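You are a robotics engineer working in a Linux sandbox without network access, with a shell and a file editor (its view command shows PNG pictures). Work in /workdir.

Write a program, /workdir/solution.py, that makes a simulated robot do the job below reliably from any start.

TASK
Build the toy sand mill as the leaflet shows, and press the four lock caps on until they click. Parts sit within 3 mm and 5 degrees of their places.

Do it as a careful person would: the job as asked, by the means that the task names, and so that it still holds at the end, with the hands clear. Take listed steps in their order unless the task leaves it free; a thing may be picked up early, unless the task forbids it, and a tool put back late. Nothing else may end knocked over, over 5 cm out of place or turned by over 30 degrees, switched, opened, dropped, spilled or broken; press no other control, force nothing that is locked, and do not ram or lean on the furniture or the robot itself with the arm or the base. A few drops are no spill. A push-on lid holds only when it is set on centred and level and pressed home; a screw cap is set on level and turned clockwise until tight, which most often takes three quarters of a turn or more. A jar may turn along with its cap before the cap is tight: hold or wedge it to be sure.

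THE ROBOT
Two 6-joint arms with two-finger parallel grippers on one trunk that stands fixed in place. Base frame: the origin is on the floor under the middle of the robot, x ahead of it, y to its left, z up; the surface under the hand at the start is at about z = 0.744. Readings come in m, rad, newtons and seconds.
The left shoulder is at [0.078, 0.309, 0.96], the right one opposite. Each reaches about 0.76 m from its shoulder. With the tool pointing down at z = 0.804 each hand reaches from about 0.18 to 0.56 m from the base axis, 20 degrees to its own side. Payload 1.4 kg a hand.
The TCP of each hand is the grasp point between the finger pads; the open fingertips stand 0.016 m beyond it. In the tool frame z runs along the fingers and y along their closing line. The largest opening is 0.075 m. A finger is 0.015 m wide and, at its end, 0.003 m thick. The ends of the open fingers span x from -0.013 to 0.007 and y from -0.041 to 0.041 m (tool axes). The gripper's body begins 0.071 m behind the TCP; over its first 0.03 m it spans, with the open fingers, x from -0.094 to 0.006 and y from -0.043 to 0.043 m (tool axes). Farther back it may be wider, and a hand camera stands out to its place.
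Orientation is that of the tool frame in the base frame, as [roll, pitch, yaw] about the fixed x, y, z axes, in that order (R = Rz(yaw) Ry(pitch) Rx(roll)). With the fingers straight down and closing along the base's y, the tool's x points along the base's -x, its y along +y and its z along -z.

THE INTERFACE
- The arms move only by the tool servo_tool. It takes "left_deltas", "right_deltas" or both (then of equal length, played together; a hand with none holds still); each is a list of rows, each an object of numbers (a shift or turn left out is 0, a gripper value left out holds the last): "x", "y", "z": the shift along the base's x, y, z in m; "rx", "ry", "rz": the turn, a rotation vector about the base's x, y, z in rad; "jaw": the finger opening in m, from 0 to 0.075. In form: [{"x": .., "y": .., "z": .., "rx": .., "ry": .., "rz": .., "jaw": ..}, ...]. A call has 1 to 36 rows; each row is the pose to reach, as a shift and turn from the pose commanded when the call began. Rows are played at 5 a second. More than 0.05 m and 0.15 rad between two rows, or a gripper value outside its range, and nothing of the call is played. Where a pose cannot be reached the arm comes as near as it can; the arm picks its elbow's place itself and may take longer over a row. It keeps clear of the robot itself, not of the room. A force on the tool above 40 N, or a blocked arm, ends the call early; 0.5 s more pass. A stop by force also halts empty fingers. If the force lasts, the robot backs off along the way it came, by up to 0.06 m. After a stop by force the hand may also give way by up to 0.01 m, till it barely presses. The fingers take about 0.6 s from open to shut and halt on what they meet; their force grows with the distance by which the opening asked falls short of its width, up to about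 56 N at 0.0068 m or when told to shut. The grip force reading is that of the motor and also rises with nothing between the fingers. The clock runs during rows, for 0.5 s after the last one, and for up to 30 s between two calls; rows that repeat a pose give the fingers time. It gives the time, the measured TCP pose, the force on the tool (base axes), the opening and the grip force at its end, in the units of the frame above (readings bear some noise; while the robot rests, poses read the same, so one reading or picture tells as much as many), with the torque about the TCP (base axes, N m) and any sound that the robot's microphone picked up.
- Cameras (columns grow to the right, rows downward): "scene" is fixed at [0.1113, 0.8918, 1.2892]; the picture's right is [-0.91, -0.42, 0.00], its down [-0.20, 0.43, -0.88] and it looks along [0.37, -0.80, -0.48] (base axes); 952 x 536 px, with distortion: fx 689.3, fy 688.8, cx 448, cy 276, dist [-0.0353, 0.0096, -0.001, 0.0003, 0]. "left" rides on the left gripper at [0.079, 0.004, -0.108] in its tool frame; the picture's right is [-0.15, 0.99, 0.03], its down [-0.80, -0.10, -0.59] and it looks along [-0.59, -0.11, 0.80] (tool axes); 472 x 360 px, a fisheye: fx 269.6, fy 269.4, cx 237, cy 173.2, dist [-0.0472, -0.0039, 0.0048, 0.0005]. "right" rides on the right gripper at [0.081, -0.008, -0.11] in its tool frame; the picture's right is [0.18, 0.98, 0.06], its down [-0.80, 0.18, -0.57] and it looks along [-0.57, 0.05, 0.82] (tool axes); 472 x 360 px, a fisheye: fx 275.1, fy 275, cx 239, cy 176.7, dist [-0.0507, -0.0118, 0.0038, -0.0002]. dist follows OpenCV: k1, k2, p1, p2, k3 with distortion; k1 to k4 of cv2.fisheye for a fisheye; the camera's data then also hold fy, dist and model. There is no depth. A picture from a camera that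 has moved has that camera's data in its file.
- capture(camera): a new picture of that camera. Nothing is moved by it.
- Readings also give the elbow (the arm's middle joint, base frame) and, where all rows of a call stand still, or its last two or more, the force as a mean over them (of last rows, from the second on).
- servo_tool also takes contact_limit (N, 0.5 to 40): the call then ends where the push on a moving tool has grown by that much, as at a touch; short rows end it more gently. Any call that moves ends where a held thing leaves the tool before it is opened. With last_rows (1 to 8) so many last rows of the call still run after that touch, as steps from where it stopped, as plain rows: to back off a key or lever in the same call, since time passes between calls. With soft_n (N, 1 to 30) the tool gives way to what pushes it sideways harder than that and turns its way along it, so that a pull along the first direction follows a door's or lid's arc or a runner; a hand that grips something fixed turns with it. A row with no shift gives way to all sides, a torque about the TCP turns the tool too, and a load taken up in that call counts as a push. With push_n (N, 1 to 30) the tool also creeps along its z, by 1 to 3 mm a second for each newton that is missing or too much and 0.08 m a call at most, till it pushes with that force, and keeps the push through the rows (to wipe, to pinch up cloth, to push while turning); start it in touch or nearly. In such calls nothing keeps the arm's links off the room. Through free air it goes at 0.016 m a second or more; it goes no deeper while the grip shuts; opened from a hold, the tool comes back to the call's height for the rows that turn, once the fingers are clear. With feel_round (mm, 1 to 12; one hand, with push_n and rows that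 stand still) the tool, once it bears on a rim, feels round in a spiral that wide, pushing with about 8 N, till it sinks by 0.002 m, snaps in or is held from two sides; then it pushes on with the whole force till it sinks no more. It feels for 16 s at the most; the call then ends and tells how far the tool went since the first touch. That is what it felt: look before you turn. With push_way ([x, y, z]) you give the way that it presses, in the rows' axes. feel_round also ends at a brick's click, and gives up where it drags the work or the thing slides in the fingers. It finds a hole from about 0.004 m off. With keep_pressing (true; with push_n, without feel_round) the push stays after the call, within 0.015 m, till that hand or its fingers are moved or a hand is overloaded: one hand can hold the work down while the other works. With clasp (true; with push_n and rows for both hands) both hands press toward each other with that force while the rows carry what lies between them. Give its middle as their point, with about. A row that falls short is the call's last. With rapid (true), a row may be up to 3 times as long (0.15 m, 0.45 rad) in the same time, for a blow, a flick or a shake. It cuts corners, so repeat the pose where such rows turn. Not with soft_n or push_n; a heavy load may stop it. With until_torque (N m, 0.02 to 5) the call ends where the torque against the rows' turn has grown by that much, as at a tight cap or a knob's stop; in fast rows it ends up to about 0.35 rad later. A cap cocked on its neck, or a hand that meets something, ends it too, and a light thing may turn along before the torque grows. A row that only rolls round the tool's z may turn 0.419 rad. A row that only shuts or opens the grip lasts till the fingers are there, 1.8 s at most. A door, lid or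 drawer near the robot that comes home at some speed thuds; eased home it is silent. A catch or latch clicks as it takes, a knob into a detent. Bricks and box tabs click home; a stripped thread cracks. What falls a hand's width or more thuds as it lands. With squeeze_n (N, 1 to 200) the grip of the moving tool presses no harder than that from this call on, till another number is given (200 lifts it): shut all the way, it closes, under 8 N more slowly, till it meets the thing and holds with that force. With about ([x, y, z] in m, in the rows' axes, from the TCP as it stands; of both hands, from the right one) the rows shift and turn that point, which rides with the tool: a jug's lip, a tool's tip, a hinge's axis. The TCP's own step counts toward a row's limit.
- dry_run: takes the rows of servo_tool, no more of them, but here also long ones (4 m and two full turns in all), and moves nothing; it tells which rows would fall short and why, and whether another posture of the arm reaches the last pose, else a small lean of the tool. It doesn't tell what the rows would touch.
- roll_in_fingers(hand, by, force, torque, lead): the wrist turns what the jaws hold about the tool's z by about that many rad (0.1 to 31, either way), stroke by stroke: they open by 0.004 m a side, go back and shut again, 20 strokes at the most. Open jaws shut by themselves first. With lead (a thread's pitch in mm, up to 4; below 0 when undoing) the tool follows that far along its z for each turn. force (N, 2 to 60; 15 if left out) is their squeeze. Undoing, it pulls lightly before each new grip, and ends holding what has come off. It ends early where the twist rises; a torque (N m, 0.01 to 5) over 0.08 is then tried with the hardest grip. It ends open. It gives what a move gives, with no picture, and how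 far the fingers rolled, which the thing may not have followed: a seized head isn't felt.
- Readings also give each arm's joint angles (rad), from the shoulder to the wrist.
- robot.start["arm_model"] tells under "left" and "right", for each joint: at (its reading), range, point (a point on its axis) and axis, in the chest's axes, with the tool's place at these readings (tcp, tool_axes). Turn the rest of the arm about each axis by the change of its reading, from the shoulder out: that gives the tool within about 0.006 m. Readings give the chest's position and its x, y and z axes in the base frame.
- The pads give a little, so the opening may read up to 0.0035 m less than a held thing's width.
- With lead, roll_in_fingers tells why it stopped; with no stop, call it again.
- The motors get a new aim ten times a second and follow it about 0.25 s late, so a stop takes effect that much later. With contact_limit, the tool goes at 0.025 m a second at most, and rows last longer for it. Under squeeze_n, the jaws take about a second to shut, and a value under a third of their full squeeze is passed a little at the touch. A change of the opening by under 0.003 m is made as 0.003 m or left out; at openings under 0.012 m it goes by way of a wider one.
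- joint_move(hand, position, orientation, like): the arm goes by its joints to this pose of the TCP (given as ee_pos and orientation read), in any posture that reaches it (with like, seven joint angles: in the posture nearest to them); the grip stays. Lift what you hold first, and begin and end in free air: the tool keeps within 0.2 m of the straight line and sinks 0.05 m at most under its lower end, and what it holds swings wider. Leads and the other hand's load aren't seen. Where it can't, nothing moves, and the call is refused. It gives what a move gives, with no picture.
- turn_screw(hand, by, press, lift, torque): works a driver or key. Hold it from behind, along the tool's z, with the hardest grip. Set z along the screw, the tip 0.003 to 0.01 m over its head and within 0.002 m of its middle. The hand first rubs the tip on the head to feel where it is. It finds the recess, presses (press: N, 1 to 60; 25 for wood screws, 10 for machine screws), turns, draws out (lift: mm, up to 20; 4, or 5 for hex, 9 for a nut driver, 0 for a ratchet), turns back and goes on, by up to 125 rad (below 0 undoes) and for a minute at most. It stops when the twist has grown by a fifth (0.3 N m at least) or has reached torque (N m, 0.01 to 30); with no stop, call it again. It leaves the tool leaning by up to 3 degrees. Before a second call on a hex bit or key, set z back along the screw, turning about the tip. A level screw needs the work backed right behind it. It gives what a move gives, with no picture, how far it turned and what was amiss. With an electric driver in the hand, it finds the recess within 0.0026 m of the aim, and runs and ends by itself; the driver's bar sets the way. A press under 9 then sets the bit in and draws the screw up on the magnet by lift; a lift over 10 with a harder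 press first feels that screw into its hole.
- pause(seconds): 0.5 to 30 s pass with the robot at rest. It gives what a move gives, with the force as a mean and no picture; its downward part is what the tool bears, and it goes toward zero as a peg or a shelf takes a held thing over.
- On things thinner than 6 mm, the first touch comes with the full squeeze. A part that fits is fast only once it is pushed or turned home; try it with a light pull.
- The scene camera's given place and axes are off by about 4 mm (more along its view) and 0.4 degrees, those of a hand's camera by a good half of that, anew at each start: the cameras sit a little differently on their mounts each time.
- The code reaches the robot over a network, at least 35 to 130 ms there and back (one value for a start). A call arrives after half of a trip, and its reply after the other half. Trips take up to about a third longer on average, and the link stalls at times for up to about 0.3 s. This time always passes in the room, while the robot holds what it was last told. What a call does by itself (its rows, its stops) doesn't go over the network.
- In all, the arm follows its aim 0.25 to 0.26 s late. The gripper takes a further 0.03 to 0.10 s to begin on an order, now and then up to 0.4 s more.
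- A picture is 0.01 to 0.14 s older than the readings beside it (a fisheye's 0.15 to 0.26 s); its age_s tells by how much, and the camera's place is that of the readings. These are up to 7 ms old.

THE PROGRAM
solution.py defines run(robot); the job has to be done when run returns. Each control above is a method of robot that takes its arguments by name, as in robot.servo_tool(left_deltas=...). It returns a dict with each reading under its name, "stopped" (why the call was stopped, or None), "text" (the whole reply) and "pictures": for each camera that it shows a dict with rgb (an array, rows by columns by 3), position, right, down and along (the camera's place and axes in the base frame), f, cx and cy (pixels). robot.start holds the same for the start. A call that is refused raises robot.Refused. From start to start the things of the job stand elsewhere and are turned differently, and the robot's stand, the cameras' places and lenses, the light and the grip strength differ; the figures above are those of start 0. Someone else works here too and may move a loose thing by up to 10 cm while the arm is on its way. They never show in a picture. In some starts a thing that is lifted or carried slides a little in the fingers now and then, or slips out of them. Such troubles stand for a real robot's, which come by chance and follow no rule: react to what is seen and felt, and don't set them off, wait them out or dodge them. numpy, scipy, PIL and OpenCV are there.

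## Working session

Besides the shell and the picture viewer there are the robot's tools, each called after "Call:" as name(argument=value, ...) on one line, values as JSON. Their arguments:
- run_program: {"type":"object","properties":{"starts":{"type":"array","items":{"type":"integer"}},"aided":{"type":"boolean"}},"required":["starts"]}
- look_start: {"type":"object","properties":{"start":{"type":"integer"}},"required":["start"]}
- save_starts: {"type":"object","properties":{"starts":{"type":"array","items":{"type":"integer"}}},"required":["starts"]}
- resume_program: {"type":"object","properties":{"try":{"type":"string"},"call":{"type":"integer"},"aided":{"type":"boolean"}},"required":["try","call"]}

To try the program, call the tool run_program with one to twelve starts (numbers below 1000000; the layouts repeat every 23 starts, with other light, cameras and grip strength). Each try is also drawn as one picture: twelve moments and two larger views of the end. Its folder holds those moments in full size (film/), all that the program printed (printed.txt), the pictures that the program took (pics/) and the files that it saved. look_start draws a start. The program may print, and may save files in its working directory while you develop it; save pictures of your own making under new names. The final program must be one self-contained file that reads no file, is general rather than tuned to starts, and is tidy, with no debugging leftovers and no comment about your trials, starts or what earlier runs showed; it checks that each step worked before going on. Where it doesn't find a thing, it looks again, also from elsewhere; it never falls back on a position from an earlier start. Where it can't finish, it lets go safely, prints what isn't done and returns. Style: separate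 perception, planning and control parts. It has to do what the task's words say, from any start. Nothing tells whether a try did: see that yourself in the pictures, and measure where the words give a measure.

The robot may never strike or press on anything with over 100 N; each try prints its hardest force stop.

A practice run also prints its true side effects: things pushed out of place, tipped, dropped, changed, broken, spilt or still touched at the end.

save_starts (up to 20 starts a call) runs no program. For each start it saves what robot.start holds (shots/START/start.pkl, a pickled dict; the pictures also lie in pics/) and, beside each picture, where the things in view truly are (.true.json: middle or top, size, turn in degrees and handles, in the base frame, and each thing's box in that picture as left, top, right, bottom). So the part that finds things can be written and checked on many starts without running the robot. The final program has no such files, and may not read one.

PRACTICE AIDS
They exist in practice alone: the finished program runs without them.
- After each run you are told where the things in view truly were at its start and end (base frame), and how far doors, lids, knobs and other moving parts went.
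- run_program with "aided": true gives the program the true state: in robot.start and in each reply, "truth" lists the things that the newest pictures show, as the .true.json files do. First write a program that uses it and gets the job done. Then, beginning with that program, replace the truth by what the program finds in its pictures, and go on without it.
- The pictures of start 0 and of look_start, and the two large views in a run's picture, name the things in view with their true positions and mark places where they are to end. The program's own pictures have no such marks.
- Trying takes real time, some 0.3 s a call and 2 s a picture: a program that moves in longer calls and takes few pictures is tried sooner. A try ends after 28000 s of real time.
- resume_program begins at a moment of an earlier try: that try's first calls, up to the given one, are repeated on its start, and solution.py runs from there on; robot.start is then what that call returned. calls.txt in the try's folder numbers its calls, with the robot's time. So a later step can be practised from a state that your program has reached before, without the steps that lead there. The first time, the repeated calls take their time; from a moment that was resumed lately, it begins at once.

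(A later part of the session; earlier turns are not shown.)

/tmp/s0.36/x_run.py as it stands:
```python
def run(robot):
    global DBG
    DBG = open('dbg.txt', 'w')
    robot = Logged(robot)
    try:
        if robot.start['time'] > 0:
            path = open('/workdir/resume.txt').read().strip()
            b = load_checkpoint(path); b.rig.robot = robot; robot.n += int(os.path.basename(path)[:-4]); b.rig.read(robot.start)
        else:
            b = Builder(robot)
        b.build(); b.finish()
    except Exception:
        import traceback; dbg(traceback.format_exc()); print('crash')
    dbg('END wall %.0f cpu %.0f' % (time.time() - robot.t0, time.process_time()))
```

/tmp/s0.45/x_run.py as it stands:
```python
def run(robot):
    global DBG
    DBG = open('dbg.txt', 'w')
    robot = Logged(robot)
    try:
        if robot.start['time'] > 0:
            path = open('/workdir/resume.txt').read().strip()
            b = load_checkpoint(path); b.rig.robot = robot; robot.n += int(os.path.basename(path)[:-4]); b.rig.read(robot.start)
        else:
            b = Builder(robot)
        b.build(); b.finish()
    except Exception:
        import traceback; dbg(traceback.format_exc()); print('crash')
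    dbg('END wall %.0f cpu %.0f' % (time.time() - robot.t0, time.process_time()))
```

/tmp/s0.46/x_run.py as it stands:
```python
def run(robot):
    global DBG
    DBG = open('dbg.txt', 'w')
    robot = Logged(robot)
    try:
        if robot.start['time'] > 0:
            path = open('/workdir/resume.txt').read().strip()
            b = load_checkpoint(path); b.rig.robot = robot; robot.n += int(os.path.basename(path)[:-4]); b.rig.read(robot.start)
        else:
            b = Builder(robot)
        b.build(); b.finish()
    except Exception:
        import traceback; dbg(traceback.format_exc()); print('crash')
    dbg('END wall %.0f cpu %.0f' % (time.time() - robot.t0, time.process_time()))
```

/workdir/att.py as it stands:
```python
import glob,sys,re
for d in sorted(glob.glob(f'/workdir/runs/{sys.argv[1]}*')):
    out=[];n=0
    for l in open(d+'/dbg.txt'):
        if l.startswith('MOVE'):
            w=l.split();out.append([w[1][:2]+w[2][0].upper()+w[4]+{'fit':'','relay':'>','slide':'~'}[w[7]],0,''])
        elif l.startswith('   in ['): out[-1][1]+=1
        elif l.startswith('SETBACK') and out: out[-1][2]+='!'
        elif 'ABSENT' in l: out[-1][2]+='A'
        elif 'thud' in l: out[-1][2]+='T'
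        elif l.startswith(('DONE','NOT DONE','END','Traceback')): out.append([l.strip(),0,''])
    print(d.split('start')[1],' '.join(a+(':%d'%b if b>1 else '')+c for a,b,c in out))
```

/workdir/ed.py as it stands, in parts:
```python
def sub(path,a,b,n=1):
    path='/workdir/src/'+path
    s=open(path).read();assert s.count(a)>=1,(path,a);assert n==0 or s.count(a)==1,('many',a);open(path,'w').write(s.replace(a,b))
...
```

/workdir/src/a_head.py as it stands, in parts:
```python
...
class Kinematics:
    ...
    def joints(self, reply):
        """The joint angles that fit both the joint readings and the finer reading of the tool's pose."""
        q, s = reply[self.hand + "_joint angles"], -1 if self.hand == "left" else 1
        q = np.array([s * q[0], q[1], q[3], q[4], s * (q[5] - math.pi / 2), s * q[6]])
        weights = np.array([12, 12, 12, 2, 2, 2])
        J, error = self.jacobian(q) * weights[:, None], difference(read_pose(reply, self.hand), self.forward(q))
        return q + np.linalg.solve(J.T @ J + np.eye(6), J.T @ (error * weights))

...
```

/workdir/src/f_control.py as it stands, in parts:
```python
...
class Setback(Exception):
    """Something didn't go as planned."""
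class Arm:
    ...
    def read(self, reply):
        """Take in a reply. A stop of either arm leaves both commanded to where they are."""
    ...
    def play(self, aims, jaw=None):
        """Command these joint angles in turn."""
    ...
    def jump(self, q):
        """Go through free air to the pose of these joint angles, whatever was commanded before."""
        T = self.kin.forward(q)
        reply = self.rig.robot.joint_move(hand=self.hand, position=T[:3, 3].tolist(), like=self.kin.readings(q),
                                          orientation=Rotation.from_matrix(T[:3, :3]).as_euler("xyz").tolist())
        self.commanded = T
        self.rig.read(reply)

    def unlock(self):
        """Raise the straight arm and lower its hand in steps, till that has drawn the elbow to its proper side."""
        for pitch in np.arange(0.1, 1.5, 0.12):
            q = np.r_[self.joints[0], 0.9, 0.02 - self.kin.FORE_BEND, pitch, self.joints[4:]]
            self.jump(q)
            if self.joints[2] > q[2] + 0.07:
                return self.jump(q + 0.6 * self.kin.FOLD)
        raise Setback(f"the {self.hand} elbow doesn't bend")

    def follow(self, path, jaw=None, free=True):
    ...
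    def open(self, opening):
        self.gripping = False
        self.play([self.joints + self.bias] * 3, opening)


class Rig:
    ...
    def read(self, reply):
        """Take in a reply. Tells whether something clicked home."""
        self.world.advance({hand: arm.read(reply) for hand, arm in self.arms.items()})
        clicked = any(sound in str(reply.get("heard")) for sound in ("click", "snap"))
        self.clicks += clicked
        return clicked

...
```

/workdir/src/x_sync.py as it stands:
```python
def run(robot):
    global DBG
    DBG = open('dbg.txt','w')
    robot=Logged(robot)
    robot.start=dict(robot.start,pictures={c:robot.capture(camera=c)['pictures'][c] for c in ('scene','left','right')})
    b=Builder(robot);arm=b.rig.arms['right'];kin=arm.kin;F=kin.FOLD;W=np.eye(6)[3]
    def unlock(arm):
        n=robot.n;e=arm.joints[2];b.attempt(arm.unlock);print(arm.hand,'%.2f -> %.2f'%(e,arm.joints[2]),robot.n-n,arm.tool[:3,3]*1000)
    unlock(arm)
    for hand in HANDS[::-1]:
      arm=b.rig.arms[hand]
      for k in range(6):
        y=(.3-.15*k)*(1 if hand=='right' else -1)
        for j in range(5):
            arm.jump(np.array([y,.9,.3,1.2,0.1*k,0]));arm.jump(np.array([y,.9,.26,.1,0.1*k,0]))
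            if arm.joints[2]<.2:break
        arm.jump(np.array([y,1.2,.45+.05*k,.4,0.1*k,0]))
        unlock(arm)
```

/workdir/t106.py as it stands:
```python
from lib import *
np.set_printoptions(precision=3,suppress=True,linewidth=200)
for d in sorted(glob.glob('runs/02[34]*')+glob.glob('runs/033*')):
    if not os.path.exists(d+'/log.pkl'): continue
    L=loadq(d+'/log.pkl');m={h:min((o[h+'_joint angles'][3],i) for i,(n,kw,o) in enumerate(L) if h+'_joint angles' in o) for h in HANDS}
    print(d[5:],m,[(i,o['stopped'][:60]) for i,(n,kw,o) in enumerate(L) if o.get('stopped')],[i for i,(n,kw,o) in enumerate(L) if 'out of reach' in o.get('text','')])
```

Call:
resume_program(try="035_start178", call=395)

```text
start 178: the program ran to its end; ended at 873 s after 141 calls; force stops 0; side effects: none; picture: runs/050_start178/film.png
truly, at the start (base frame, m): mill base middle [0.476, 0.057, 0.761], turned -162.0 degrees; short side frame middle [0.65, 0.143, 0.782], turned -3.0 degrees; short side frame middle [0.632, 0.206, 0.782], turned 12.0 degrees; big paddle wheel middle [0.476, -0.134, 0.782], turned 117.0 degrees; tall side frame middle [0.441, 0.264, 0.796], turned -118.0 degrees; tall side frame middle [0.623, 0.317, 0.796], turned -48.0 degrees; small paddle wheel middle [0.544, 0.447, 0.773], turned -26.0 degrees; top deck middle [0.666, 0.009, 0.759], turned -43.0 degrees; sand hopper middle [0.649, -0.235, 0.775], turned 5.0 degrees; hopper sieve middle [0.4, -0.371, 0.76], turned -68.0 degrees; lock cap middle [0.371, -0.245, 0.756], turned 31.0 degrees; lock cap middle [0.456, -0.229, 0.756], turned 177.0 degrees; lock cap middle [0.529, -0.391, 0.756], turned 65.0 degrees; lock cap middle [0.759, -0.116, 0.756], turned 163.0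 degrees
truly, at the end (base frame, m): mill base middle [0.475, 0.057, 0.761], turned -162.0 degrees; short side frame middle [0.485, 0.025, 0.793], turned 19.0 degrees; short side frame middle [0.464, 0.089, 0.793], turned 19.0 degrees; big paddle wheel middle [0.475, 0.057, 0.8], turned -162.0 degrees; tall side frame middle [0.464, 0.089, 0.862], turned -161.0 degrees; tall side frame middle [0.485, 0.025, 0.862], turned -161.0 degrees; small paddle wheel middle [0.475, 0.058, 0.865], turned 19.0 degrees; top deck middle [0.475, 0.057, 0.905], turned 19.0 degrees; sand hopper middle [0.649, -0.235, 0.775], turned 5.0 degrees; hopper sieve middle [0.4, -0.371, 0.76], turned -68.0 degrees; lock cap middle [0.5, 0.102, 0.909], turned 113.0 degrees; lock cap middle [0.521, 0.037, 0.909], turned -172.0 degrees; lock cap middle [0.449, 0.013, 0.909], turned 46.0 degrees; glazed planter middle [0.757, 0.611, 0.834], turned -30.0 degrees
right 0.08 -> 0.85 6 [ 680.3 -139.2 1147.6]
right 0.47 -> 0.84 10 [ 606.2 -138.3 1060.2]
right 0.50 -> 0.85 11 [ 602.5 -235.9 1049.7]
right 0.08 -> 0.84 7 [ 684.7 -334.  1128.7]
right 0.61 -> 0.84 3 [ 699.4 -448.  1237.7]
Setback: the right elbow doesn't bend
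right 0.67 -> 0.32 12 [ 537.4 -514.7 1049.8]
right 0.70 -> 0.85 3 [ 600.5 -654.5 1236.7]
left 0.49 -> 0.83 8 [ 641.8  113.4 1113.3]
left 0.55 -> 0.83 3 [ 711.4  190.  1240.4]
Setback: the left elbow doesn't bend
left 0.57 -> 0.31 12 [ 583.2  269.2 1059. ]
left 0.61 -> 0.84 8 [ 665.1  349.1 1114.2]
left 0.68 -> 0.83 3 [ 698.3  432.2 1237.2]
Setback: the left elbow doesn't bend
left 0.67 -> 0.31 12 [ 554.7  455.5 1074.6]
```

```bash
cd /workdir && python3 - <<'E'
from ed import *
sub('f_control.py','''            if self.joints[2] > q[2] + 0.07:
                return self.jump(q + 0.6 * self.kin.FOLD)
        raise Setback(f"the {self.hand} elbow doesn't bend")
''','''            if self.joints[2] > q[2] + 0.06:
                break
        self.jump(q + 0.6 * self.kin.FOLD)
        if self.overstretched:
            raise Setback(f"the {self.hand} elbow doesn't bend")
''')
s=open('src/x_sync.py').read()
a=s.index("        for j in range(5)")
s=s[:a]+'''        lim=arm.kin.limited;arm.kin.limited=lambda q:q
        for j in range(5):
            q=np.array([y,.9,.26,1.2,0.1*k,0]);arm.jump(q)
            try: arm.play([q-W*.13*i+F*.07*max(i-7,0) for i in range(12)])
            except Setback: pass
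            if arm.joints[2]<.15:break
        try: arm.play([np.array([y,1.2,.5+.1*k,.4,0.1*k,0])])
        except Setback as e: print('  ',e)
        arm.kin.limited=lim
        unlock(arm)
'''
open('src/x_sync.py','w').write(s)
E
./mk.sh src/x_dbg.py src/x_sync.py
```

```text
(no output)
```

Call:
resume_program(try="035_start178", call=395)

```text
start 178: the program ran to its end; ended at 913 s after 134 calls; force stops 0; side effects: none; picture: runs/051_start178/film.png
truly, at the start (base frame, m): mill base middle [0.476, 0.057, 0.761], turned -162.0 degrees; short side frame middle [0.65, 0.143, 0.782], turned -3.0 degrees; short side frame middle [0.632, 0.206, 0.782], turned 12.0 degrees; big paddle wheel middle [0.476, -0.134, 0.782], turned 117.0 degrees; tall side frame middle [0.441, 0.264, 0.796], turned -118.0 degrees; tall side frame middle [0.623, 0.317, 0.796], turned -48.0 degrees; small paddle wheel middle [0.544, 0.447, 0.773], turned -26.0 degrees; top deck middle [0.666, 0.009, 0.759], turned -43.0 degrees; sand hopper middle [0.649, -0.235, 0.775], turned 5.0 degrees; hopper sieve middle [0.4, -0.371, 0.76], turned -68.0 degrees; lock cap middle [0.371, -0.245, 0.756], turned 31.0 degrees; lock cap middle [0.456, -0.229, 0.756], turned 177.0 degrees; lock cap middle [0.529, -0.391, 0.756], turned 65.0 degrees; lock cap middle [0.759, -0.116, 0.756], turned 163.0 degrees
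truly, at the end (base frame, m): mill base middle [0.475, 0.057, 0.761], turned -162.0 degrees; short side frame middle [0.485, 0.025, 0.793], turned 19.0 degrees; short side frame middle [0.464, 0.089, 0.793], turned 19.0 degrees; big paddle wheel middle [0.475, 0.057, 0.8], turned -162.0 degrees; tall side frame middle [0.464, 0.089, 0.862], turned -161.0 degrees; tall side frame middle [0.485, 0.025, 0.862], turned -161.0 degrees; small paddle wheel middle [0.475, 0.058, 0.865], turned 19.0 degrees; top deck middle [0.475, 0.057, 0.905], turned 19.0 degrees; sand hopper middle [0.649, -0.235, 0.775], turned 5.0 degrees; hopper sieve middle [0.4, -0.371, 0.76], turned -68.0 degrees; lock cap middle [0.5, 0.102, 0.909], turned 113.0 degrees; lock cap middle [0.521, 0.037, 0.909], turned -172.0 degrees; lock cap middle [0.449, 0.013, 0.909], turned 46.0 degrees; glazed planter middle [0.757, 0.61, 0.834], turned -29.0 degrees
right 0.08 -> 0.84 13 [ 538.8 -178.7 1022. ]
   the right arm is overstretched
right 0.08 -> 0.84 6 [ 673.4 -113.9 1150.3]
   the right arm is overstretched
right 0.08 -> 0.84 8 [ 666.3 -227.7 1102.6]
   the right arm is overstretched
right 0.08 -> 0.84 7 [ 684.6 -335.9 1130.2]
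   the right arm is overstretched
right 0.07 -> 0.85 8 [ 649.4 -443.8 1110.3]
   the right arm is overstretched
right 0.07 -> 0.83 8 [ 611.4 -543.2 1112.5]
   the right arm is overstretched
right 0.06 -> 0.83 12 [ 482.  -596.  1052.5]
   the left arm is overstretched
left 0.06 -> 0.84 6 [ 670.   107.4 1164.5]
   the left arm falls short
left 0.03 -> 0.82 8 [ 662.5  197.6 1109.9]
   the left arm is overstretched
left 0.01 -> 0.85 5 [ 707.7  269.7 1178.3]
   the left arm falls short
left 0.00 -> 0.85 5 [ 703.6  352.6 1178.6]
   the left arm is overstretched
left 0.00 -> 0.85 4 [ 694.7  433.8 1204. ]
   stopped in row 15 (left hand): the arm was blocked (hand on something outside); the commanded pose is now the measured one
left -0.02 -> 0.83 5 [ 659.6  506.2 1186.7]
```

```bash
cd /workdir && ./mk.sh src/x_dbg.py src/x_run.py
```

```text
(no output)
```

Call:
run_program(starts=[178,192,193,194,195,198,200,201,202,212,218,223])

```text
start 178: the program ran to its end; ended at 882 s after 470 calls; force stops 0; side effects: none; picture: runs/052_start178/film.png
truly, at the start (base frame, m): mill base middle [0.476, 0.057, 0.761], turned -162.0 degrees; short side frame middle [0.65, 0.143, 0.782], turned -3.0 degrees; short side frame middle [0.632, 0.206, 0.782], turned 12.0 degrees; big paddle wheel middle [0.476, -0.134, 0.782], turned 117.0 degrees; tall side frame middle [0.441, 0.264, 0.796], turned -118.0 degrees; tall side frame middle [0.623, 0.317, 0.796], turned -48.0 degrees; small paddle wheel middle [0.544, 0.447, 0.773], turned -26.0 degrees; top deck middle [0.666, 0.009, 0.759], turned -43.0 degrees; sand hopper middle [0.649, -0.235, 0.775], turned 5.0 degrees; hopper sieve middle [0.4, -0.371, 0.76], turned -68.0 degrees; lock cap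 middle [0.371, -0.245, 0.756], turned 31.0 degrees; lock cap middle [0.456, -0.229, 0.756], turned 177.0 degrees; lock cap middle [0.529, -0.391, 0.756], turned 65.0 degrees; lock cap middle [0.759, -0.116, 0.756], turned 163.0 degrees
truly, at the end (base frame, m): mill base middle [0.468, 0.062, 0.761], turned -162.0 degrees; short side frame middle [0.479, 0.03, 0.793], turned 18.0 degrees; short side frame middle [0.458, 0.094, 0.793], turned 18.0 degrees; big paddle wheel middle [0.468, 0.061, 0.8], turned -161.0 degrees; tall side frame middle [0.458, 0.094, 0.862], turned -162.0 degrees; tall side frame middle [0.479, 0.03, 0.862], turned 18.0 degrees; small paddle wheel middle [0.469, 0.063, 0.865], turned 18.0 degrees; top deck middle [0.468, 0.062, 0.905], turned 18.0 degrees; sand hopper middle [0.468, 0.062, 0.928], turned 44.0 degrees; hopper sieve middle [0.468, 0.062, 0.959], turned 39.0 degrees; lock cap middle [0.494, 0.106, 0.909], turned 117.0 degrees; lock cap middle [0.515, 0.041, 0.909], turned -173.0 degrees; lock cap middle [0.444, 0.018, 0.909], turned 104.0 degrees; lock cap middle [0.422, 0.082, 0.909], turned 167.0 degrees
The sand mill is built, and all four caps clicked.

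start 192: the program ran to its end; ended at 842 s after 442 calls; force stops 0; side effects: none; picture: runs/052_start192/film.png
truly, at the start (base frame, m): mill base middle [0.428, 0.09, 0.754], turned -2.0 degrees; short side frame middle [0.636, 0.181, 0.777], turned 100.0 degrees; short side frame middle [0.375, 0.262, 0.777], turned -66.0 degrees; big paddle wheel middle [0.745, -0.225, 0.776], turned 143.0 degrees; tall side frame middle [0.455, 0.246, 0.791], turned -86.0 degrees; tall side frame middle [0.317, 0.291, 0.791], turned 83.0 degrees; small paddle wheel middle [0.649, 0.004, 0.767], turned 94.0 degrees; top deck middle [0.542, -0.085, 0.752], turned 4.0 degrees; sand hopper middle [0.541, 0.401, 0.769], turned 125.0 degrees; hopper sieve middle [0.697, -0.37, 0.753], turned 78.0 degrees; lock cap middle [0.456, -0.331, 0.75], turned 24.0 degrees; lock cap middle [0.409, -0.231, 0.75], turned -149.0 degrees; lock cap middle [0.398, -0.055, 0.75], turned -36.0 degrees; lock cap middle [0.4, -0.288, 0.75], turned -147.0 degrees
truly, at the end (base frame, m): mill base middle [0.428, 0.09, 0.754], turned -2.0 degrees; short side frame middle [0.427, 0.055, 0.788], turned 177.0 degrees; short side frame middle [0.43, 0.125, 0.788], turned -2.0 degrees; big paddle wheel middle [0.429, 0.09, 0.795], turned 178.0 degrees; tall side frame middle [0.43, 0.125, 0.86], turned -2.0 degrees; tall side frame middle [0.427, 0.055, 0.86], turned -2.0 degrees; small paddle wheel middle [0.429, 0.09, 0.862], turned 178.0 degrees; top deck middle [0.428, 0.09, 0.904], turned -2.0 degrees; sand hopper middle [0.428, 0.09, 0.928], turned 89.0 degrees; hopper sieve middle [0.428, 0.09, 0.96], turned 112.0 degrees; lock cap middle [0.466, 0.053, 0.908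], turned 77.0 degrees; lock cap middle [0.388, 0.056, 0.908], turned -112.0 degrees; lock cap middle [0.391, 0.127, 0.908], turned -28.0 degrees; lock cap middle [0.469, 0.124, 0.908], turned -160.0 degrees
Setback: the big paddle wheel has shifted in the fingers
The sand mill is built, and all four caps clicked.

start 193: the program ran to its end; ended at 769 s after 446 calls; force stops 0; side effects: none; picture: runs/052_start193/film.png
truly, at the start (base frame, m): mill base middle [0.503, 0.052, 0.753], turned 11.0 degrees; short side frame middle [0.649, 0.346, 0.775], turned 77.0 degrees; short side frame middle [0.316, 0.229, 0.775], turned -105.0 degrees; big paddle wheel middle [0.363, -0.165, 0.774], turned 160.0 degrees; tall side frame middle [0.473, 0.321, 0.789], turned -89.0 degrees; tall side frame middle [0.6, 0.386, 0.789], turned 62.0 degrees; small paddle wheel middle [0.548, 0.579, 0.766], turned -178.0 degrees; top deck middle [0.57, -0.244, 0.751], turned -114.0 degrees; sand hopper middle [0.362, 0.531, 0.767], turned 175.0 degrees; hopper sieve middle [0.659, -0.032, 0.752], turned 72.0 degrees; lock cap middle [0.322, -0.264, 0.749], turned 164.0 degrees; lock cap middle [0.483, -0.135, 0.749], turned 13.0 degrees; lock cap middle [0.3, -0.026, 0.749], turned 9.0 degrees; lock cap middle [0.569, -0.158, 0.749], turned 37.0 degrees
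truly, at the end (base frame, m): mill base middle [0.505, 0.052, 0.753], turned 11.0 degrees; short side frame middle [0.511, 0.019, 0.786], turned 11.0 degrees; short side frame middle [0.498, 0.086, 0.786], turned -169.0 degrees; big paddle wheel middle [0.504, 0.052, 0.792], turned -169.0 degrees; tall side frame middle [0.498, 0.086, 0.855], turned -169.0 degrees; tall side frame middle [0.511, 0.018, 0.855], turned 11.0 degrees; small paddle wheel middle [0.504, 0.052, 0.858], turned -169.0 degrees; top deck middle [0.504, 0.052, 0.899], turned -169.0 degrees; sand hopper middle [0.505, 0.052, 0.922], turned 130.0 degrees; hopper sieve middle [0.504, 0.052, 0.953], turned 77.0 degrees; lock cap middle [0.46, 0.078, 0.902], turned -79.0 degrees; lock cap middle [0.548, 0.026, 0.902], turned 16.0 degrees; lock cap middle [0.535, 0.093, 0.902], turned 83.0 degrees; lock cap middle [0.473, 0.011, 0.902], turned 46.0 degrees
The sand mill is built, and all four caps clicked.

start 194: the program ran to its end; ended at 802 s after 426 calls; force stops 0; side effects: none; picture: runs/052_start194/film.png
truly, at the start (base frame, m): mill base middle [0.504, 0.019, 0.753], turned -18.0 degrees; short side frame middle [0.5, 0.254, 0.776], turned 91.0 degrees; short side frame middle [0.645, 0.191, 0.776], turned 76.0 degrees; big paddle wheel middle [0.372, 0.337, 0.775], turned 141.0 degrees; tall side frame middle [0.576, 0.432, 0.79], turned 74.0 degrees; tall side frame middle [0.591, 0.272, 0.79], turned -72.0 degrees; small paddle wheel middle [0.433, -0.342, 0.766], turned 67.0 degrees; top deck middle [0.573, -0.141, 0.751], turned -94.0 degrees; sand hopper middle [0.366, -0.27, 0.768], turned -1.0 degrees; hopper sieve middle [0.341, 0.002,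 0.752], turned -56.0 degrees; lock cap middle [0.253, -0.341, 0.749], turned 94.0 degrees; lock cap middle [0.529, -0.307, 0.749], turned 13.0 degrees; lock cap middle [0.4, 0.188, 0.749], turned -124.0 degrees; lock cap middle [0.341, -0.155, 0.749], turned 119.0 degrees
truly, at the end (base frame, m): mill base middle [0.503, 0.02, 0.753], turned -18.0 degrees; short side frame middle [0.492, -0.013, 0.787], turned 162.0 degrees; short side frame middle [0.514, 0.053, 0.787], turned -18.0 degrees; big paddle wheel middle [0.503, 0.02, 0.794], turned 162.0 degrees; tall side frame middle [0.492, -0.013, 0.858], turned -18.0 degrees; tall side frame middle [0.514, 0.054, 0.858], turned -18.0 degrees; small paddle wheel middle [0.504, 0.021, 0.861], turned -18.0 degrees; top deck middle [0.503, 0.021, 0.903], turned -18.0 degrees; sand hopper middle [0.503, 0.021, 0.926], turned -31.0 degrees; hopper sieve middle [0.503, 0.021, 0.958], turned -48.0 degrees; lock cap middle [0.455, -0.001, 0.906], turned 33.0 degrees; lock cap middle [0.529, -0.025, 0.906], turned 25.0 degrees; lock cap middle [0.477, 0.065, 0.906], turned -135.0 degrees; lock cap middle [0.551, 0.042, 0.906], turned 160.0 degrees
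The sand mill is built, and all four caps clicked.

start 195: the program ran to its end; ended at 765 s after 454 calls; force stops 0; side effects: none; picture: runs/052_start195/film.png
truly, at the start (base frame, m): mill base middle [0.573, -0.35, 0.747], turned 10.0 degrees; short side frame middle [0.703, -0.172, 0.769], turned 57.0 degrees; short side frame middle [0.816, -0.24, 0.769], turned -115.0 degrees; big paddle wheel middle [0.743, -0.038, 0.769], turned -169.0 degrees; tall side frame middle [0.482, -0.071, 0.784], turned -1.0 degrees; tall side frame middle [0.657, -0.144, 0.784], turned 53.0 degrees; small paddle wheel middle [0.407, -0.724, 0.76], turned 29.0 degrees; top deck middle [0.465, -0.519, 0.745], turned 108.0 degrees; sand hopper middle [0.35, -0.355, 0.762], turned -115.0 degrees; hopper sieve middle [0.297, -0.49, 0.746], turned -14.0 degrees; lock cap middle [0.469, -0.174, 0.743], turned 92.0 degrees; lock cap middle [0.374, -0.633, 0.743], turned 107.0 degrees; lock cap middle [0.326, -0.201, 0.743], turned 1.0 degrees; lock cap middle [0.416, -0.303, 0.743], turned -138.0 degrees
truly, at the end (base frame, m): mill base middle [0.57, -0.349, 0.747], turned 10.0 degrees; short side frame middle [0.564, -0.315, 0.781], turned 10.0 degrees; short side frame middle [0.576, -0.383, 0.781], turned -170.0 degrees; big paddle wheel middle [0.571, -0.348, 0.787], turned -170.0 degrees; tall side frame middle [0.564, -0.315, 0.851], turned 10.0 degrees; tall side frame middle [0.576, -0.383, 0.851], turned 9.0 degrees; small paddle wheel middle [0.57, -0.349, 0.854], turned 11.0 degrees; top deck middle [0.569, -0.349, 0.895], turned -170.0 degrees; sand hopper middle [0.57, -0.349, 0.919], turned -171.0 degrees; hopper sieve middle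 [0.569, -0.349, 0.95], turned -45.0 degrees; lock cap middle [0.614, -0.377, 0.899], turned 64.0 degrees; lock cap middle [0.602, -0.308, 0.899], turned 160.0 degrees; lock cap middle [0.526, -0.321, 0.899], turned 17.0 degrees; lock cap middle [0.538, -0.389, 0.899], turned -172.0 degrees
The sand mill is built, and all four caps clicked.

start 198: the program ran to its end; ended at 852 s after 459 calls; force stops 0; side effects: none; picture: runs/052_start198/film.png
truly, at the start (base frame, m): mill base middle [0.545, 0.19, 0.758], turned -71.0 degrees; short side frame middle [0.656, 0.414, 0.781], turned -74.0 degrees; short side frame middle [0.536, 0.415, 0.781], turned -111.0 degrees; big paddle wheel middle [0.408, 0.533, 0.781], turned -150.0 degrees; tall side frame middle [0.663, 0.249, 0.796], turned 129.0 degrees; tall side frame middle [0.551, 0.58, 0.796], turned 135.0 degrees; small paddle wheel middle [0.386, 0.287, 0.772], turned 56.0 degrees; top deck middle [0.668, 0.049, 0.756], turned -71.0 degrees; sand hopper middle [0.663, -0.16, 0.773], turned -165.0 degrees; hopper sieve middle [0.555, -0.241, 0.757], turned -37.0 degrees; lock cap middle [0.344, 0.161, 0.754], turned 14.0 degrees; lock cap middle [0.494, 0.045, 0.754], turned 125.0 degrees; lock cap middle [0.44, 0.135, 0.754], turned 78.0 degrees; lock cap middle [0.408, -0.02, 0.754], turned -135.0 degrees
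truly, at the end (base frame, m): mill base middle [0.545, 0.19, 0.758], turned -70.0 degrees; short side frame middle [0.579, 0.203, 0.793], turned -70.0 degrees; short side frame middle [0.511, 0.179, 0.793], turned 110.0 degrees; big paddle wheel middle [0.546, 0.191, 0.8], turned 110.0 degrees; tall side frame middle [0.578, 0.203, 0.866], turned 110.0 degrees; tall side frame middle [0.511, 0.179, 0.866], turned 110.0 degrees; small paddle wheel middle [0.546, 0.192, 0.869], turned -70.0 degrees; top deck middle [0.545, 0.191, 0.912], turned -70.0 degrees; sand hopper middle [0.545, 0.192, 0.936], turned -151.0 degrees; hopper sieve middle [0.544, 0.191, 0.969], turned 9.0 degrees; lock cap middle [0.525, 0.141, 0.916], turned 2.0 degrees; lock cap middle [0.498, 0.216, 0.916], turned 147.0 degrees; lock cap middle [0.592, 0.165, 0.916], turned 63.0 degrees; lock cap middle [0.565, 0.241, 0.916], turned -36.0 degrees
Setback: the lock cap isn't where it was
The sand mill is built, and all four caps clicked.

start 200: the program ran to its end; ended at 1024 s after 545 calls; force stops 0; side effects: none; picture: runs/052_start200/film.png
truly, at the start (base frame, m): mill base middle [0.59, -0.016, 0.743], turned -114.0 degrees; short side frame middle [0.439, 0.279, 0.764], turned 5.0 degrees; short side frame middle [0.473, 0.179, 0.764], turned 105.0 degrees; big paddle wheel middle [0.421, -0.126, 0.764], turned 122.0 degrees; tall side frame middle [0.558, 0.363, 0.778], turned 5.0 degrees; tall side frame middle [0.536, 0.202, 0.778], turned -75.0 degrees; small paddle wheel middle [0.443, 0.387, 0.755], turned 113.0 degrees; top deck middle [0.786, -0.198, 0.741], turned 108.0 degrees; sand hopper middle [0.627, -0.297, 0.757], turned 162.0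 degrees; hopper sieve middle [0.381, -0.312, 0.742], turned 173.0 degrees; lock cap middle [0.47, -0.193, 0.739], turned -55.0 degrees; lock cap middle [0.622, -0.181, 0.739], turned 30.0 degrees; lock cap middle [0.447, -0.265, 0.739], turned 43.0 degrees; lock cap middle [0.563, -0.337, 0.739], turned -135.0 degrees
truly, at the end (base frame, m): mill base middle [0.558, -0.032, 0.743], turned -135.0 degrees; short side frame middle [0.582, -0.056, 0.775], turned 45.0 degrees; short side frame middle [0.534, -0.009, 0.775], turned -135.0 degrees; big paddle wheel middle [0.558, -0.032, 0.782], turned -135.0 degrees; tall side frame middle [0.581, -0.057, 0.844], turned 45.0 degrees; tall side frame middle [0.534, -0.009, 0.844], turned -135.0 degrees; small paddle wheel middle [0.557, -0.033, 0.846], turned -135.0 degrees; top deck middle [0.557, -0.033, 0.887], turned 45.0 degrees; sand hopper middle [0.557, -0.033, 0.909], turned -179.0 degrees; hopper sieve middle [0.556, -0.034, 0.94], turned 143.0 degrees; lock cap middle [0.608, -0.03, 0.89], turned -27.0 degrees; lock cap middle [0.507, -0.036, 0.89], turned 61.0 degrees; lock cap middle [0.555, -0.083, 0.89], turned 68.0 degrees
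Setback: the big paddle wheel isn't where it was
The sand mill is built, and all four caps clicked.

start 201: the program ran to its end; ended at 810 s after 419 calls; force stops 0; side effects: none; picture: runs/052_start201/film.png
truly, at the start (base frame, m): mill base middle [0.476, 0.057, 0.761], turned -162.0 degrees; short side frame middle [0.65, 0.143, 0.782], turned -3.0 degrees; short side frame middle [0.632, 0.207, 0.782], turned 12.0 degrees; big paddle wheel middle [0.476, -0.134, 0.782], turned 117.0 degrees; tall side frame middle [0.44, 0.264, 0.796], turned -118.0 degrees; tall side frame middle [0.623, 0.317, 0.796], turned -48.0 degrees; small paddle wheel middle [0.544, 0.447, 0.773], turned -26.0 degrees; top deck middle [0.666, 0.009, 0.759], turned -43.0 degrees; sand hopper middle [0.649, -0.235, 0.775], turned 5.0 degrees; hopper sieve middle [0.4, -0.371, 0.76], turned -68.0 degrees; lock cap middle [0.371, -0.245, 0.756], turned 31.0 degrees; lock cap middle [0.456, -0.229, 0.756], turned 177.0 degrees; lock cap middle [0.53, -0.39, 0.756], turned 65.0 degrees; lock cap middle [0.759, -0.116, 0.756], turned 163.0 degrees
truly, at the end (base frame, m): mill base middle [0.476, 0.058, 0.761], turned -162.0 degrees; short side frame middle [0.487, 0.025, 0.793], turned 18.0 degrees; short side frame middle [0.465, 0.09, 0.793], turned 18.0 degrees; big paddle wheel middle [0.476, 0.058, 0.8], turned -162.0 degrees; tall side frame middle [0.465, 0.09, 0.862], turned -162.0 degrees; tall side frame middle [0.486, 0.025, 0.862], turned -162.0 degrees; small paddle wheel middle [0.475, 0.059, 0.865], turned 18.0 degrees; top deck middle [0.476, 0.058, 0.905], turned 18.0 degrees; sand hopper middle [0.476, 0.058, 0.928], turned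 42.0 degrees; hopper sieve middle [0.476, 0.057, 0.959], turned 24.0 degrees; lock cap middle [0.501, 0.101, 0.909], turned 41.0 degrees; lock cap middle [0.522, 0.037, 0.909], turned -176.0 degrees; lock cap middle [0.451, 0.014, 0.909], turned 90.0 degrees; lock cap middle [0.43, 0.078, 0.909], turned 164.0 degrees
The sand mill is built, and all four caps clicked.

start 202: the program ran to its end; ended at 846 s after 443 calls; force stops 0; side effects: none; picture: runs/052_start202/film.png
truly, at the start (base frame, m): mill base middle [0.535, 0.068, 0.748], turned -53.0 degrees; short side frame middle [0.63, 0.297, 0.77], turned 103.0 degrees; short side frame middle [0.49, 0.278, 0.77], turned -112.0 degrees; big paddle wheel middle [0.428, 0.394, 0.77], turned 106.0 degrees; tall side frame middle [0.711, 0.344, 0.784], turned -89.0 degrees; tall side frame middle [0.342, 0.245, 0.784], turned 108.0 degrees; small paddle wheel middle [0.654, -0.259, 0.761], turned -43.0 degrees; top deck middle [0.504, -0.165, 0.747], turned 169.0 degrees; sand hopper middle [0.352, -0.17, 0.762], turned 149.0 degrees; hopper sieve middle [0.518, -0.324, 0.747], turned 90.0 degrees; lock cap middle [0.398, -0.248, 0.744], turned -148.0 degrees; lock cap middle [0.63, -0.135, 0.744], turned 16.0 degrees; lock cap middle [0.302, 0.087, 0.744], turned 73.0 degrees; lock cap middle [0.398, 0.172, 0.744], turned 110.0 degrees
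truly, at the end (base frame, m): mill base middle [0.535, 0.068, 0.748], turned -53.0 degrees; short side frame middle [0.562, 0.088, 0.781], turned 127.0 degrees; short side frame middle [0.508, 0.048, 0.781], turned 127.0 degrees; big paddle wheel middle [0.535, 0.068, 0.787], turned 127.0 degrees; tall side frame middle [0.562, 0.088, 0.849], turned -53.0 degrees; tall side frame middle [0.508, 0.047, 0.849], turned 127.0 degrees; small paddle wheel middle [0.535, 0.067, 0.852], turned 127.0 degrees; top deck middle [0.535, 0.068, 0.893], turned 127.0 degrees; sand hopper middle [0.534, 0.068, 0.915], turned -174.0 degrees; hopper sieve middle [0.535, 0.068, 0.946], turned 131.0 degrees; lock cap middle [0.53, 0.018, 0.896], turned -172.0 degrees; lock cap middle [0.585, 0.058, 0.896], turned 37.0 degrees; lock cap middle [0.54, 0.118, 0.896], turned 146.0 degrees; lock cap middle [0.485, 0.077, 0.896], turned 114.0 degrees
The sand mill is built, and all four caps clicked.

start 212: the program ran to its end; ended at 991 s after 503 calls; force stops 0; side effects: none; picture: runs/052_start212/film.png
truly, at the start (base frame, m): mill base middle [0.541, 0.117, 0.744], turned 89.0 degrees; short side frame middle [0.661, 0.148, 0.767], turned -107.0 degrees; short side frame middle [0.432, 0.454, 0.767], turned -158.0 degrees; big paddle wheel middle [0.341, -0.261, 0.766], turned -145.0 degrees; tall side frame middle [0.549, 0.328, 0.781], turned -113.0 degrees; tall side frame middle [0.593, 0.322, 0.781], turned -103.0 degrees; small paddle wheel middle [0.453, -0.292, 0.757], turned 50.0 degrees; top deck middle [0.343, 0.009, 0.742], turned -2.0 degrees; sand hopper middle [0.347, 0.349, 0.759], turned 25.0 degrees; hopper sieve middle [0.49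, -0.137, 0.743], turned 171.0 degrees; lock cap middle [0.354, -0.183, 0.739], turned -3.0 degrees; lock cap middle [0.669, -0.158, 0.739], turned 148.0 degrees; lock cap middle [0.377, -0.098, 0.739], turned 43.0 degrees; lock cap middle [0.605, -0.166, 0.739], turned 77.0 degrees
truly, at the end (base frame, m): mill base middle [0.512, 0.127, 0.744], turned 109.0 degrees; short side frame middle [0.546, 0.138, 0.778], turned -71.0 degrees; short side frame middle [0.479, 0.115, 0.778], turned 109.0 degrees; big paddle wheel middle [0.513, 0.126, 0.785], turned 109.0 degrees; tall side frame middle [0.479, 0.115, 0.85], turned -71.0 degrees; tall side frame middle [0.546, 0.138, 0.85], turned -71.0 degrees; small paddle wheel middle [0.512, 0.126, 0.853], turned -71.0 degrees; top deck middle [0.513, 0.127, 0.896], turned 109.0 degrees; sand hopper middle [0.513, 0.127, 0.92], turned -53.0 degrees; hopper sieve middle [0.512, 0.128, 0.952], turned -153.0 degrees; lock cap middle [0.559, 0.101, 0.9], turned 56.0 degrees; lock cap middle [0.492, 0.078, 0.9], turned 154.0 degrees; lock cap middle [0.467, 0.152, 0.9], turned 104.0 degrees; lock cap middle [0.533, 0.175, 0.9], turned 170.0 degrees
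Setback: stopped in row 10 (right hand): the held thing left the tool; the commanded pose is now the measured one
The sand mill is built, and all four caps clicked.

start 218: the program ran to its end; ended at 775 s after 431 calls; force stops 0; side effects: none; picture: runs/052_start218/film.png
truly, at the start (base frame, m): mill base middle [0.573, -0.35, 0.747], turned 10.0 degrees; short side frame middle [0.703, -0.172, 0.769], turned 57.0 degrees; short side frame middle [0.816, -0.24, 0.769], turned -115.0 degrees; big paddle wheel middle [0.743, -0.038, 0.769], turned -169.0 degrees; tall side frame middle [0.482, -0.071, 0.784], turned -1.0 degrees; tall side frame middle [0.657, -0.144, 0.784], turned 53.0 degrees; small paddle wheel middle [0.407, -0.724, 0.76], turned 29.0 degrees; top deck middle [0.465, -0.519, 0.745], turned 108.0 degrees; sand hopper middle [0.35, -0.355, 0.762], turned -115.0 degrees; hopper sieve middle [0.297, -0.49, 0.746], turned -14.0 degrees; lock cap middle [0.469, -0.174, 0.743], turned 92.0 degrees; lock cap middle [0.374, -0.633, 0.743], turned 107.0 degrees; lock cap middle [0.326, -0.201, 0.743], turned 1.0 degrees; lock cap middle [0.416, -0.303, 0.743], turned -138.0 degrees
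truly, at the end (base frame, m): mill base middle [0.572, -0.35, 0.747], turned 9.0 degrees; short side frame middle [0.566, -0.316, 0.781], turned 9.0 degrees; short side frame middle [0.577, -0.384, 0.781], turned -171.0 degrees; big paddle wheel middle [0.571, -0.35, 0.787], turned -171.0 degrees; tall side frame middle [0.577, -0.384, 0.851], turned 9.0 degrees; tall side frame middle [0.565, -0.315, 0.851], turned 9.0 degrees; small paddle wheel middle [0.572, -0.35, 0.854], turned 10.0 degrees; top deck middle [0.572, -0.35, 0.895], turned -171.0 degrees; sand hopper middle [0.572, -0.35, 0.919], turned 168.0 degrees; hopper sieve middle [0.572, -0.35, 0.95], turned -46.0 degrees; lock cap middle [0.604, -0.309, 0.899], turned 88.0 degrees; lock cap middle [0.615, -0.378, 0.899], turned 145.0 degrees; lock cap middle [0.527, -0.321, 0.899], turned 62.0 degrees; lock cap middle [0.539, -0.39, 0.899], turned -129.0 degrees
Setback: the big paddle wheel has shifted in the fingers
Setback: the sand hopper or its seat has shifted
The sand mill is built, and all four caps clicked.

start 223: the program ran to its end; ended at 1169 s after 646 calls; force stops 0; side effects: none; picture: runs/052_start223/film.png
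truly, at the start (base frame, m): mill base middle [0.59, -0.016, 0.743], turned -114.0 degrees; short side frame middle [0.439, 0.279, 0.764], turned 5.0 degrees; short side frame middle [0.473, 0.179, 0.764], turned 105.0 degrees; big paddle wheel middle [0.421, -0.126, 0.764], turned 122.0 degrees; tall side frame middle [0.558, 0.363, 0.778], turned 5.0 degrees; tall side frame middle [0.536, 0.202, 0.778], turned -75.0 degrees; small paddle wheel middle [0.443, 0.387, 0.755], turned 113.0 degrees; top deck middle [0.786, -0.198, 0.741], turned 108.0 degrees; sand hopper middle [0.627, -0.297, 0.757], turned 162.0 degrees; hopper sieve middle [0.381, -0.312, 0.742], turned 173.0 degrees; lock cap middle [0.47, -0.193, 0.739], turned -55.0 degrees; lock cap middle [0.622, -0.181, 0.739], turned 30.0 degrees; lock cap middle [0.447, -0.265, 0.739], turned 43.0 degrees; lock cap middle [0.563, -0.337, 0.739], turned -135.0 degrees
truly, at the end (base frame, m): mill base middle [0.563, -0.029, 0.743], turned -133.0 degrees; short side frame middle [0.588, -0.052, 0.775], turned 47.0 degrees; short side frame middle [0.539, -0.006, 0.775], turned 47.0 degrees; big paddle wheel middle [0.563, -0.029, 0.782], turned -132.0 degrees; tall side frame middle [0.588, -0.052, 0.844], turned 47.0 degrees; tall side frame middle [0.539, -0.006, 0.844], turned -133.0 degrees; small paddle wheel middle [0.563, -0.029, 0.846], turned -133.0 degrees; top deck middle [0.563, -0.029, 0.887], turned 47.0 degrees; sand hopper middle [0.563, -0.028, 0.909], turned -175.0 degrees; hopper sieve middle [0.563, -0.029, 0.94], turned -87.0 degrees; lock cap middle [0.564, 0.021, 0.89], turned -46.0 degrees; lock cap middle [0.613, -0.025, 0.89], turned 51.0 degrees; lock cap middle [0.562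, -0.08, 0.89], turned 64.0 degrees; lock cap middle [0.513, -0.034, 0.89], turned -89.0 degrees
The sand mill is built, and all four caps clicked.
```

```bash
cd /workdir && cp -r src bak/src_052 && sed -i "s#sorted(glob.glob('runs/02\[34\]\*')+glob.glob('runs/033\*'))#sorted(glob.glob('runs/'+sys.argv[1]+'*'))#" t106.py && python3 t106.py 052 | cut -c1-200; python3 att.py 052; grep -h "MOVE\|SETBACK" runs/052_start223/dbg.txt | cut -c1-170
```

```text
052_start178 {'left': (0.7, 436), 'right': (0.593, 309)} [] []
052_start192 {'left': (1.056, 51), 'right': (0.443, 373)} [] []
052_start193 {'left': (0.768, 283), 'right': (0.538, 372)} [] []
052_start194 {'left': (0.48, 134), 'right': (0.686, 250)} [] []
052_start195 {'left': (1.225, 0), 'right': (0.757, 305)} [] []
052_start198 {'left': (0.63, 358), 'right': (0.984, 363)} [] []
052_start200 {'left': (0.951, 229), 'right': (0.497, 391)} [] []
052_start201 {'left': (0.792, 245), 'right': (0.602, 303)} [] []
052_start202 {'left': (0.82, 125), 'right': (0.475, 348)} [] []
052_start212 {'left': (0.588, 332), 'right': (0.527, 388)} [(110, 'stopped in row 10 (right hand): the held thing left the tool')] []
052_start218 {'left': (1.349, 0), 'right': (0.777, 282)} [] []
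052_start223 {'left': (0.859, 370), 'right': (0.428, 442)} [] []
178 caR0~ shL30 shL38 biR30 taL20 taL30> taL20 smL20 deR50 caL38 caR20 caR38 caR50 hoR38 siR38 siL20 DONE [] [] END wall 966 cpu 88
192 shL20 shL30> shL20 biR50>! biR48> biL20 taL20 taL20 smR45> smL10 deR30 caL20 caR30 caR20 caR38 hoL20 siR45 DONE [] [] END wall 903 cpu 67
193 shL20 shL30 biL30:2 taL20 taL20 smL30 deR38 caL30 caL38 caR30 caR30 hoL30 siR45 DONE [] [] END wall 917 cpu 69
194 shL20 shL38> shL20 biL20 taL20 taL20 smR20> smL30 deR30 caR30 caL20 caL30 caR20 hoR38 siL30 DONE [] [] END wall 940 cpu 67
195 taR38> shR38 shR72> shR30 biR60> biR20 taR20 taR20 smR30> smR20 deR30 caR30 caR38 caR20 caR20 hoR30 siR30 DONE [] [] END wall 940 cpu 69
198 shL20 shL38 biL20:2 taL30 taL30 smL20 deL45 caL20! caL20 caL30 caL38:3 caL20 hoR38> hoL30 siR20> siL30 DONE [] [] END wall 1020 cpu 89
200 baR30~ baR30~ deR0~ shL20> shR30 shL20> shR30:2 biR30! taL30 taL20> taR30 smL20> smR30 deR55> deR38 caR38 caR45 caR30 caR30 hoR38 siR38 DONE [] [] END wall 1229 cpu 147
201 caR0~ shL30 shL38:2 biR30 taL20 taL30 smL20 deR50 caL38 caR38 caR30 caR50 hoR38 siR38 DONE [] [] END wall 978 cpu 76
202 shL20 shL30 biL20 taL20 taL45 smR38> smL30 deR38:3 caL20 caL30:2 caR45 caR38 hoL30 siR45 DONE [] [] END wall 988 cpu 80
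212 baL20~ shL20 shL38 biR20>! biL45> biL20 taL20 taL30 smR30> smL20 deL20 caL20 caL30 caR30> caL20 caR38 hoL20 siL38:2 DONE [] [] END wall 1130 cpu 115
218 taR38> shR45> shR30 shR72> shR30 biR64>! biR63 taR20 taR20 smR30> smR20 deR30 caR30 caR38 caR20 caR20 hoR30! hoR31 siR30 DONE [] [] END wall 994 cpu 77
223 baR30~ deR0~ shL30 shL20> shR38 biR30 taL30 taL20> taR30 smL20> smR30> smR30> smR30 deR55> deR38:2 caL45 caR45:3 caR30 caR30 hoR38 siR38 DONE [] [] END wall 1442 cpu 169
MOVE base right tilt 30 width 10 slide cost 3.2 [596.4 -15.6 731.6] -> [565.5 -32.  731.6] call 24 wall 157 cpu 39
MOVE deck right tilt 0 width 0 slide cost 13.3 [ 791.6 -198.5  731. ] -> [ 742.1 -205.4  731. ] call 36 wall 227 cpu 66
MOVE short left tilt 30 width 18 fit cost 3.0 [479.6 181.3 731.2] -> [543.5  -5.6 742.4] call 46 wall 290 cpu 93
MOVE short left tilt 20 width 9 relay cost 3.4 [445.7 280.4 731.9] -> [440.  130.  731.9] call 77 wall 355 cpu 96
MOVE short right tilt 38 width 9 fit cost 1.1 [440.1 132.3 731.9] -> [593.  -51.2 742.8] call 92 wall 379 cpu 98
MOVE big right tilt 30 width 32 fit cost 2.2 [ 425.8 -125.1  764.7] -> [567.9 -29.1 783.2] call 118 wall 426 cpu 103
MOVE tall left tilt 30 width 18 fit cost 3.2 [542.  201.4 732.2] -> [543.7  -5.4 797.9] call 143 wall 478 cpu 108
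MOVE tall left tilt 20 width 9 relay cost 4.8 [564.7 361.2 733.3] -> [440.  130.  733.4] call 176 wall 531 cpu 111
MOVE tall right tilt 30 width 18 fit cost 3.0 [444.1 131.3 733. ] -> [594.  -50.9 798.5] call 190 wall 559 cpu 113
MOVE small left tilt 20 width 31 relay cost 6.9 [451.7 385.2 757.7] -> [440.  130.  757.8] call 218 wall 614 cpu 116
MOVE small right tilt 30 width 31 relay cost 6.8 [442.6 130.6 758.5] -> [440.  130.  757.8] call 235 wall 647 cpu 118
MOVE small right tilt 30 width 31 relay cost 6.8 [445.3 129.2 758.5] -> [440.  130.  757.9] call 251 wall 675 cpu 120
MOVE small right tilt 30 width 31 fit cost 4.4 [444.1 128.3 758.7] -> [569.1 -28.8 848.6] call 266 wall 697 cpu 122
MOVE deck right tilt 55 width 46 relay cost 8.5 [ 735.2 -205.2  734.1] -> [470. 130. 734.] call 300 wall 760 cpu 125
MOVE deck right tilt 38 width 46 fit cost 1.3 [469.1 132.1 734.2] -> [569.2 -29.2 879.4] call 316 wall 788 cpu 127
MOVE cap left tilt 45 width 18 fit cost 2.4 [ 475.3 -191.8  734.5] -> [570.2  20.3 885.5] call 367 wall 890 cpu 141
MOVE cap right tilt 45 width 18 fit cost 3.1 [ 626.2 -180.7  734.7] -> [619.1 -25.4 885.9] call 399 wall 966 cpu 148
MOVE cap right tilt 30 width 18 fit cost 1.6 [ 452.2 -262.9  735.3] -> [567.1 -80.  886.5] call 496 wall 1160 cpu 156
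MOVE cap right tilt 30 width 18 fit cost 1.3 [ 566.3 -335.7  735.3] -> [518.9 -33.7 886.7] call 541 wall 1245 cpu 160
MOVE hopper right tilt 38 width 2 fit cost 1.1 [ 630.8 -297.   735.4] -> [567.9 -30.4 887.9] call 565 wall 1293 cpu 162
MOVE sieve right tilt 38 width 15 fit cost 2.0 [ 387.  -309.2  735.5] -> [567.9 -29.7 932.7] call 599 wall 1361 cpu 165
```

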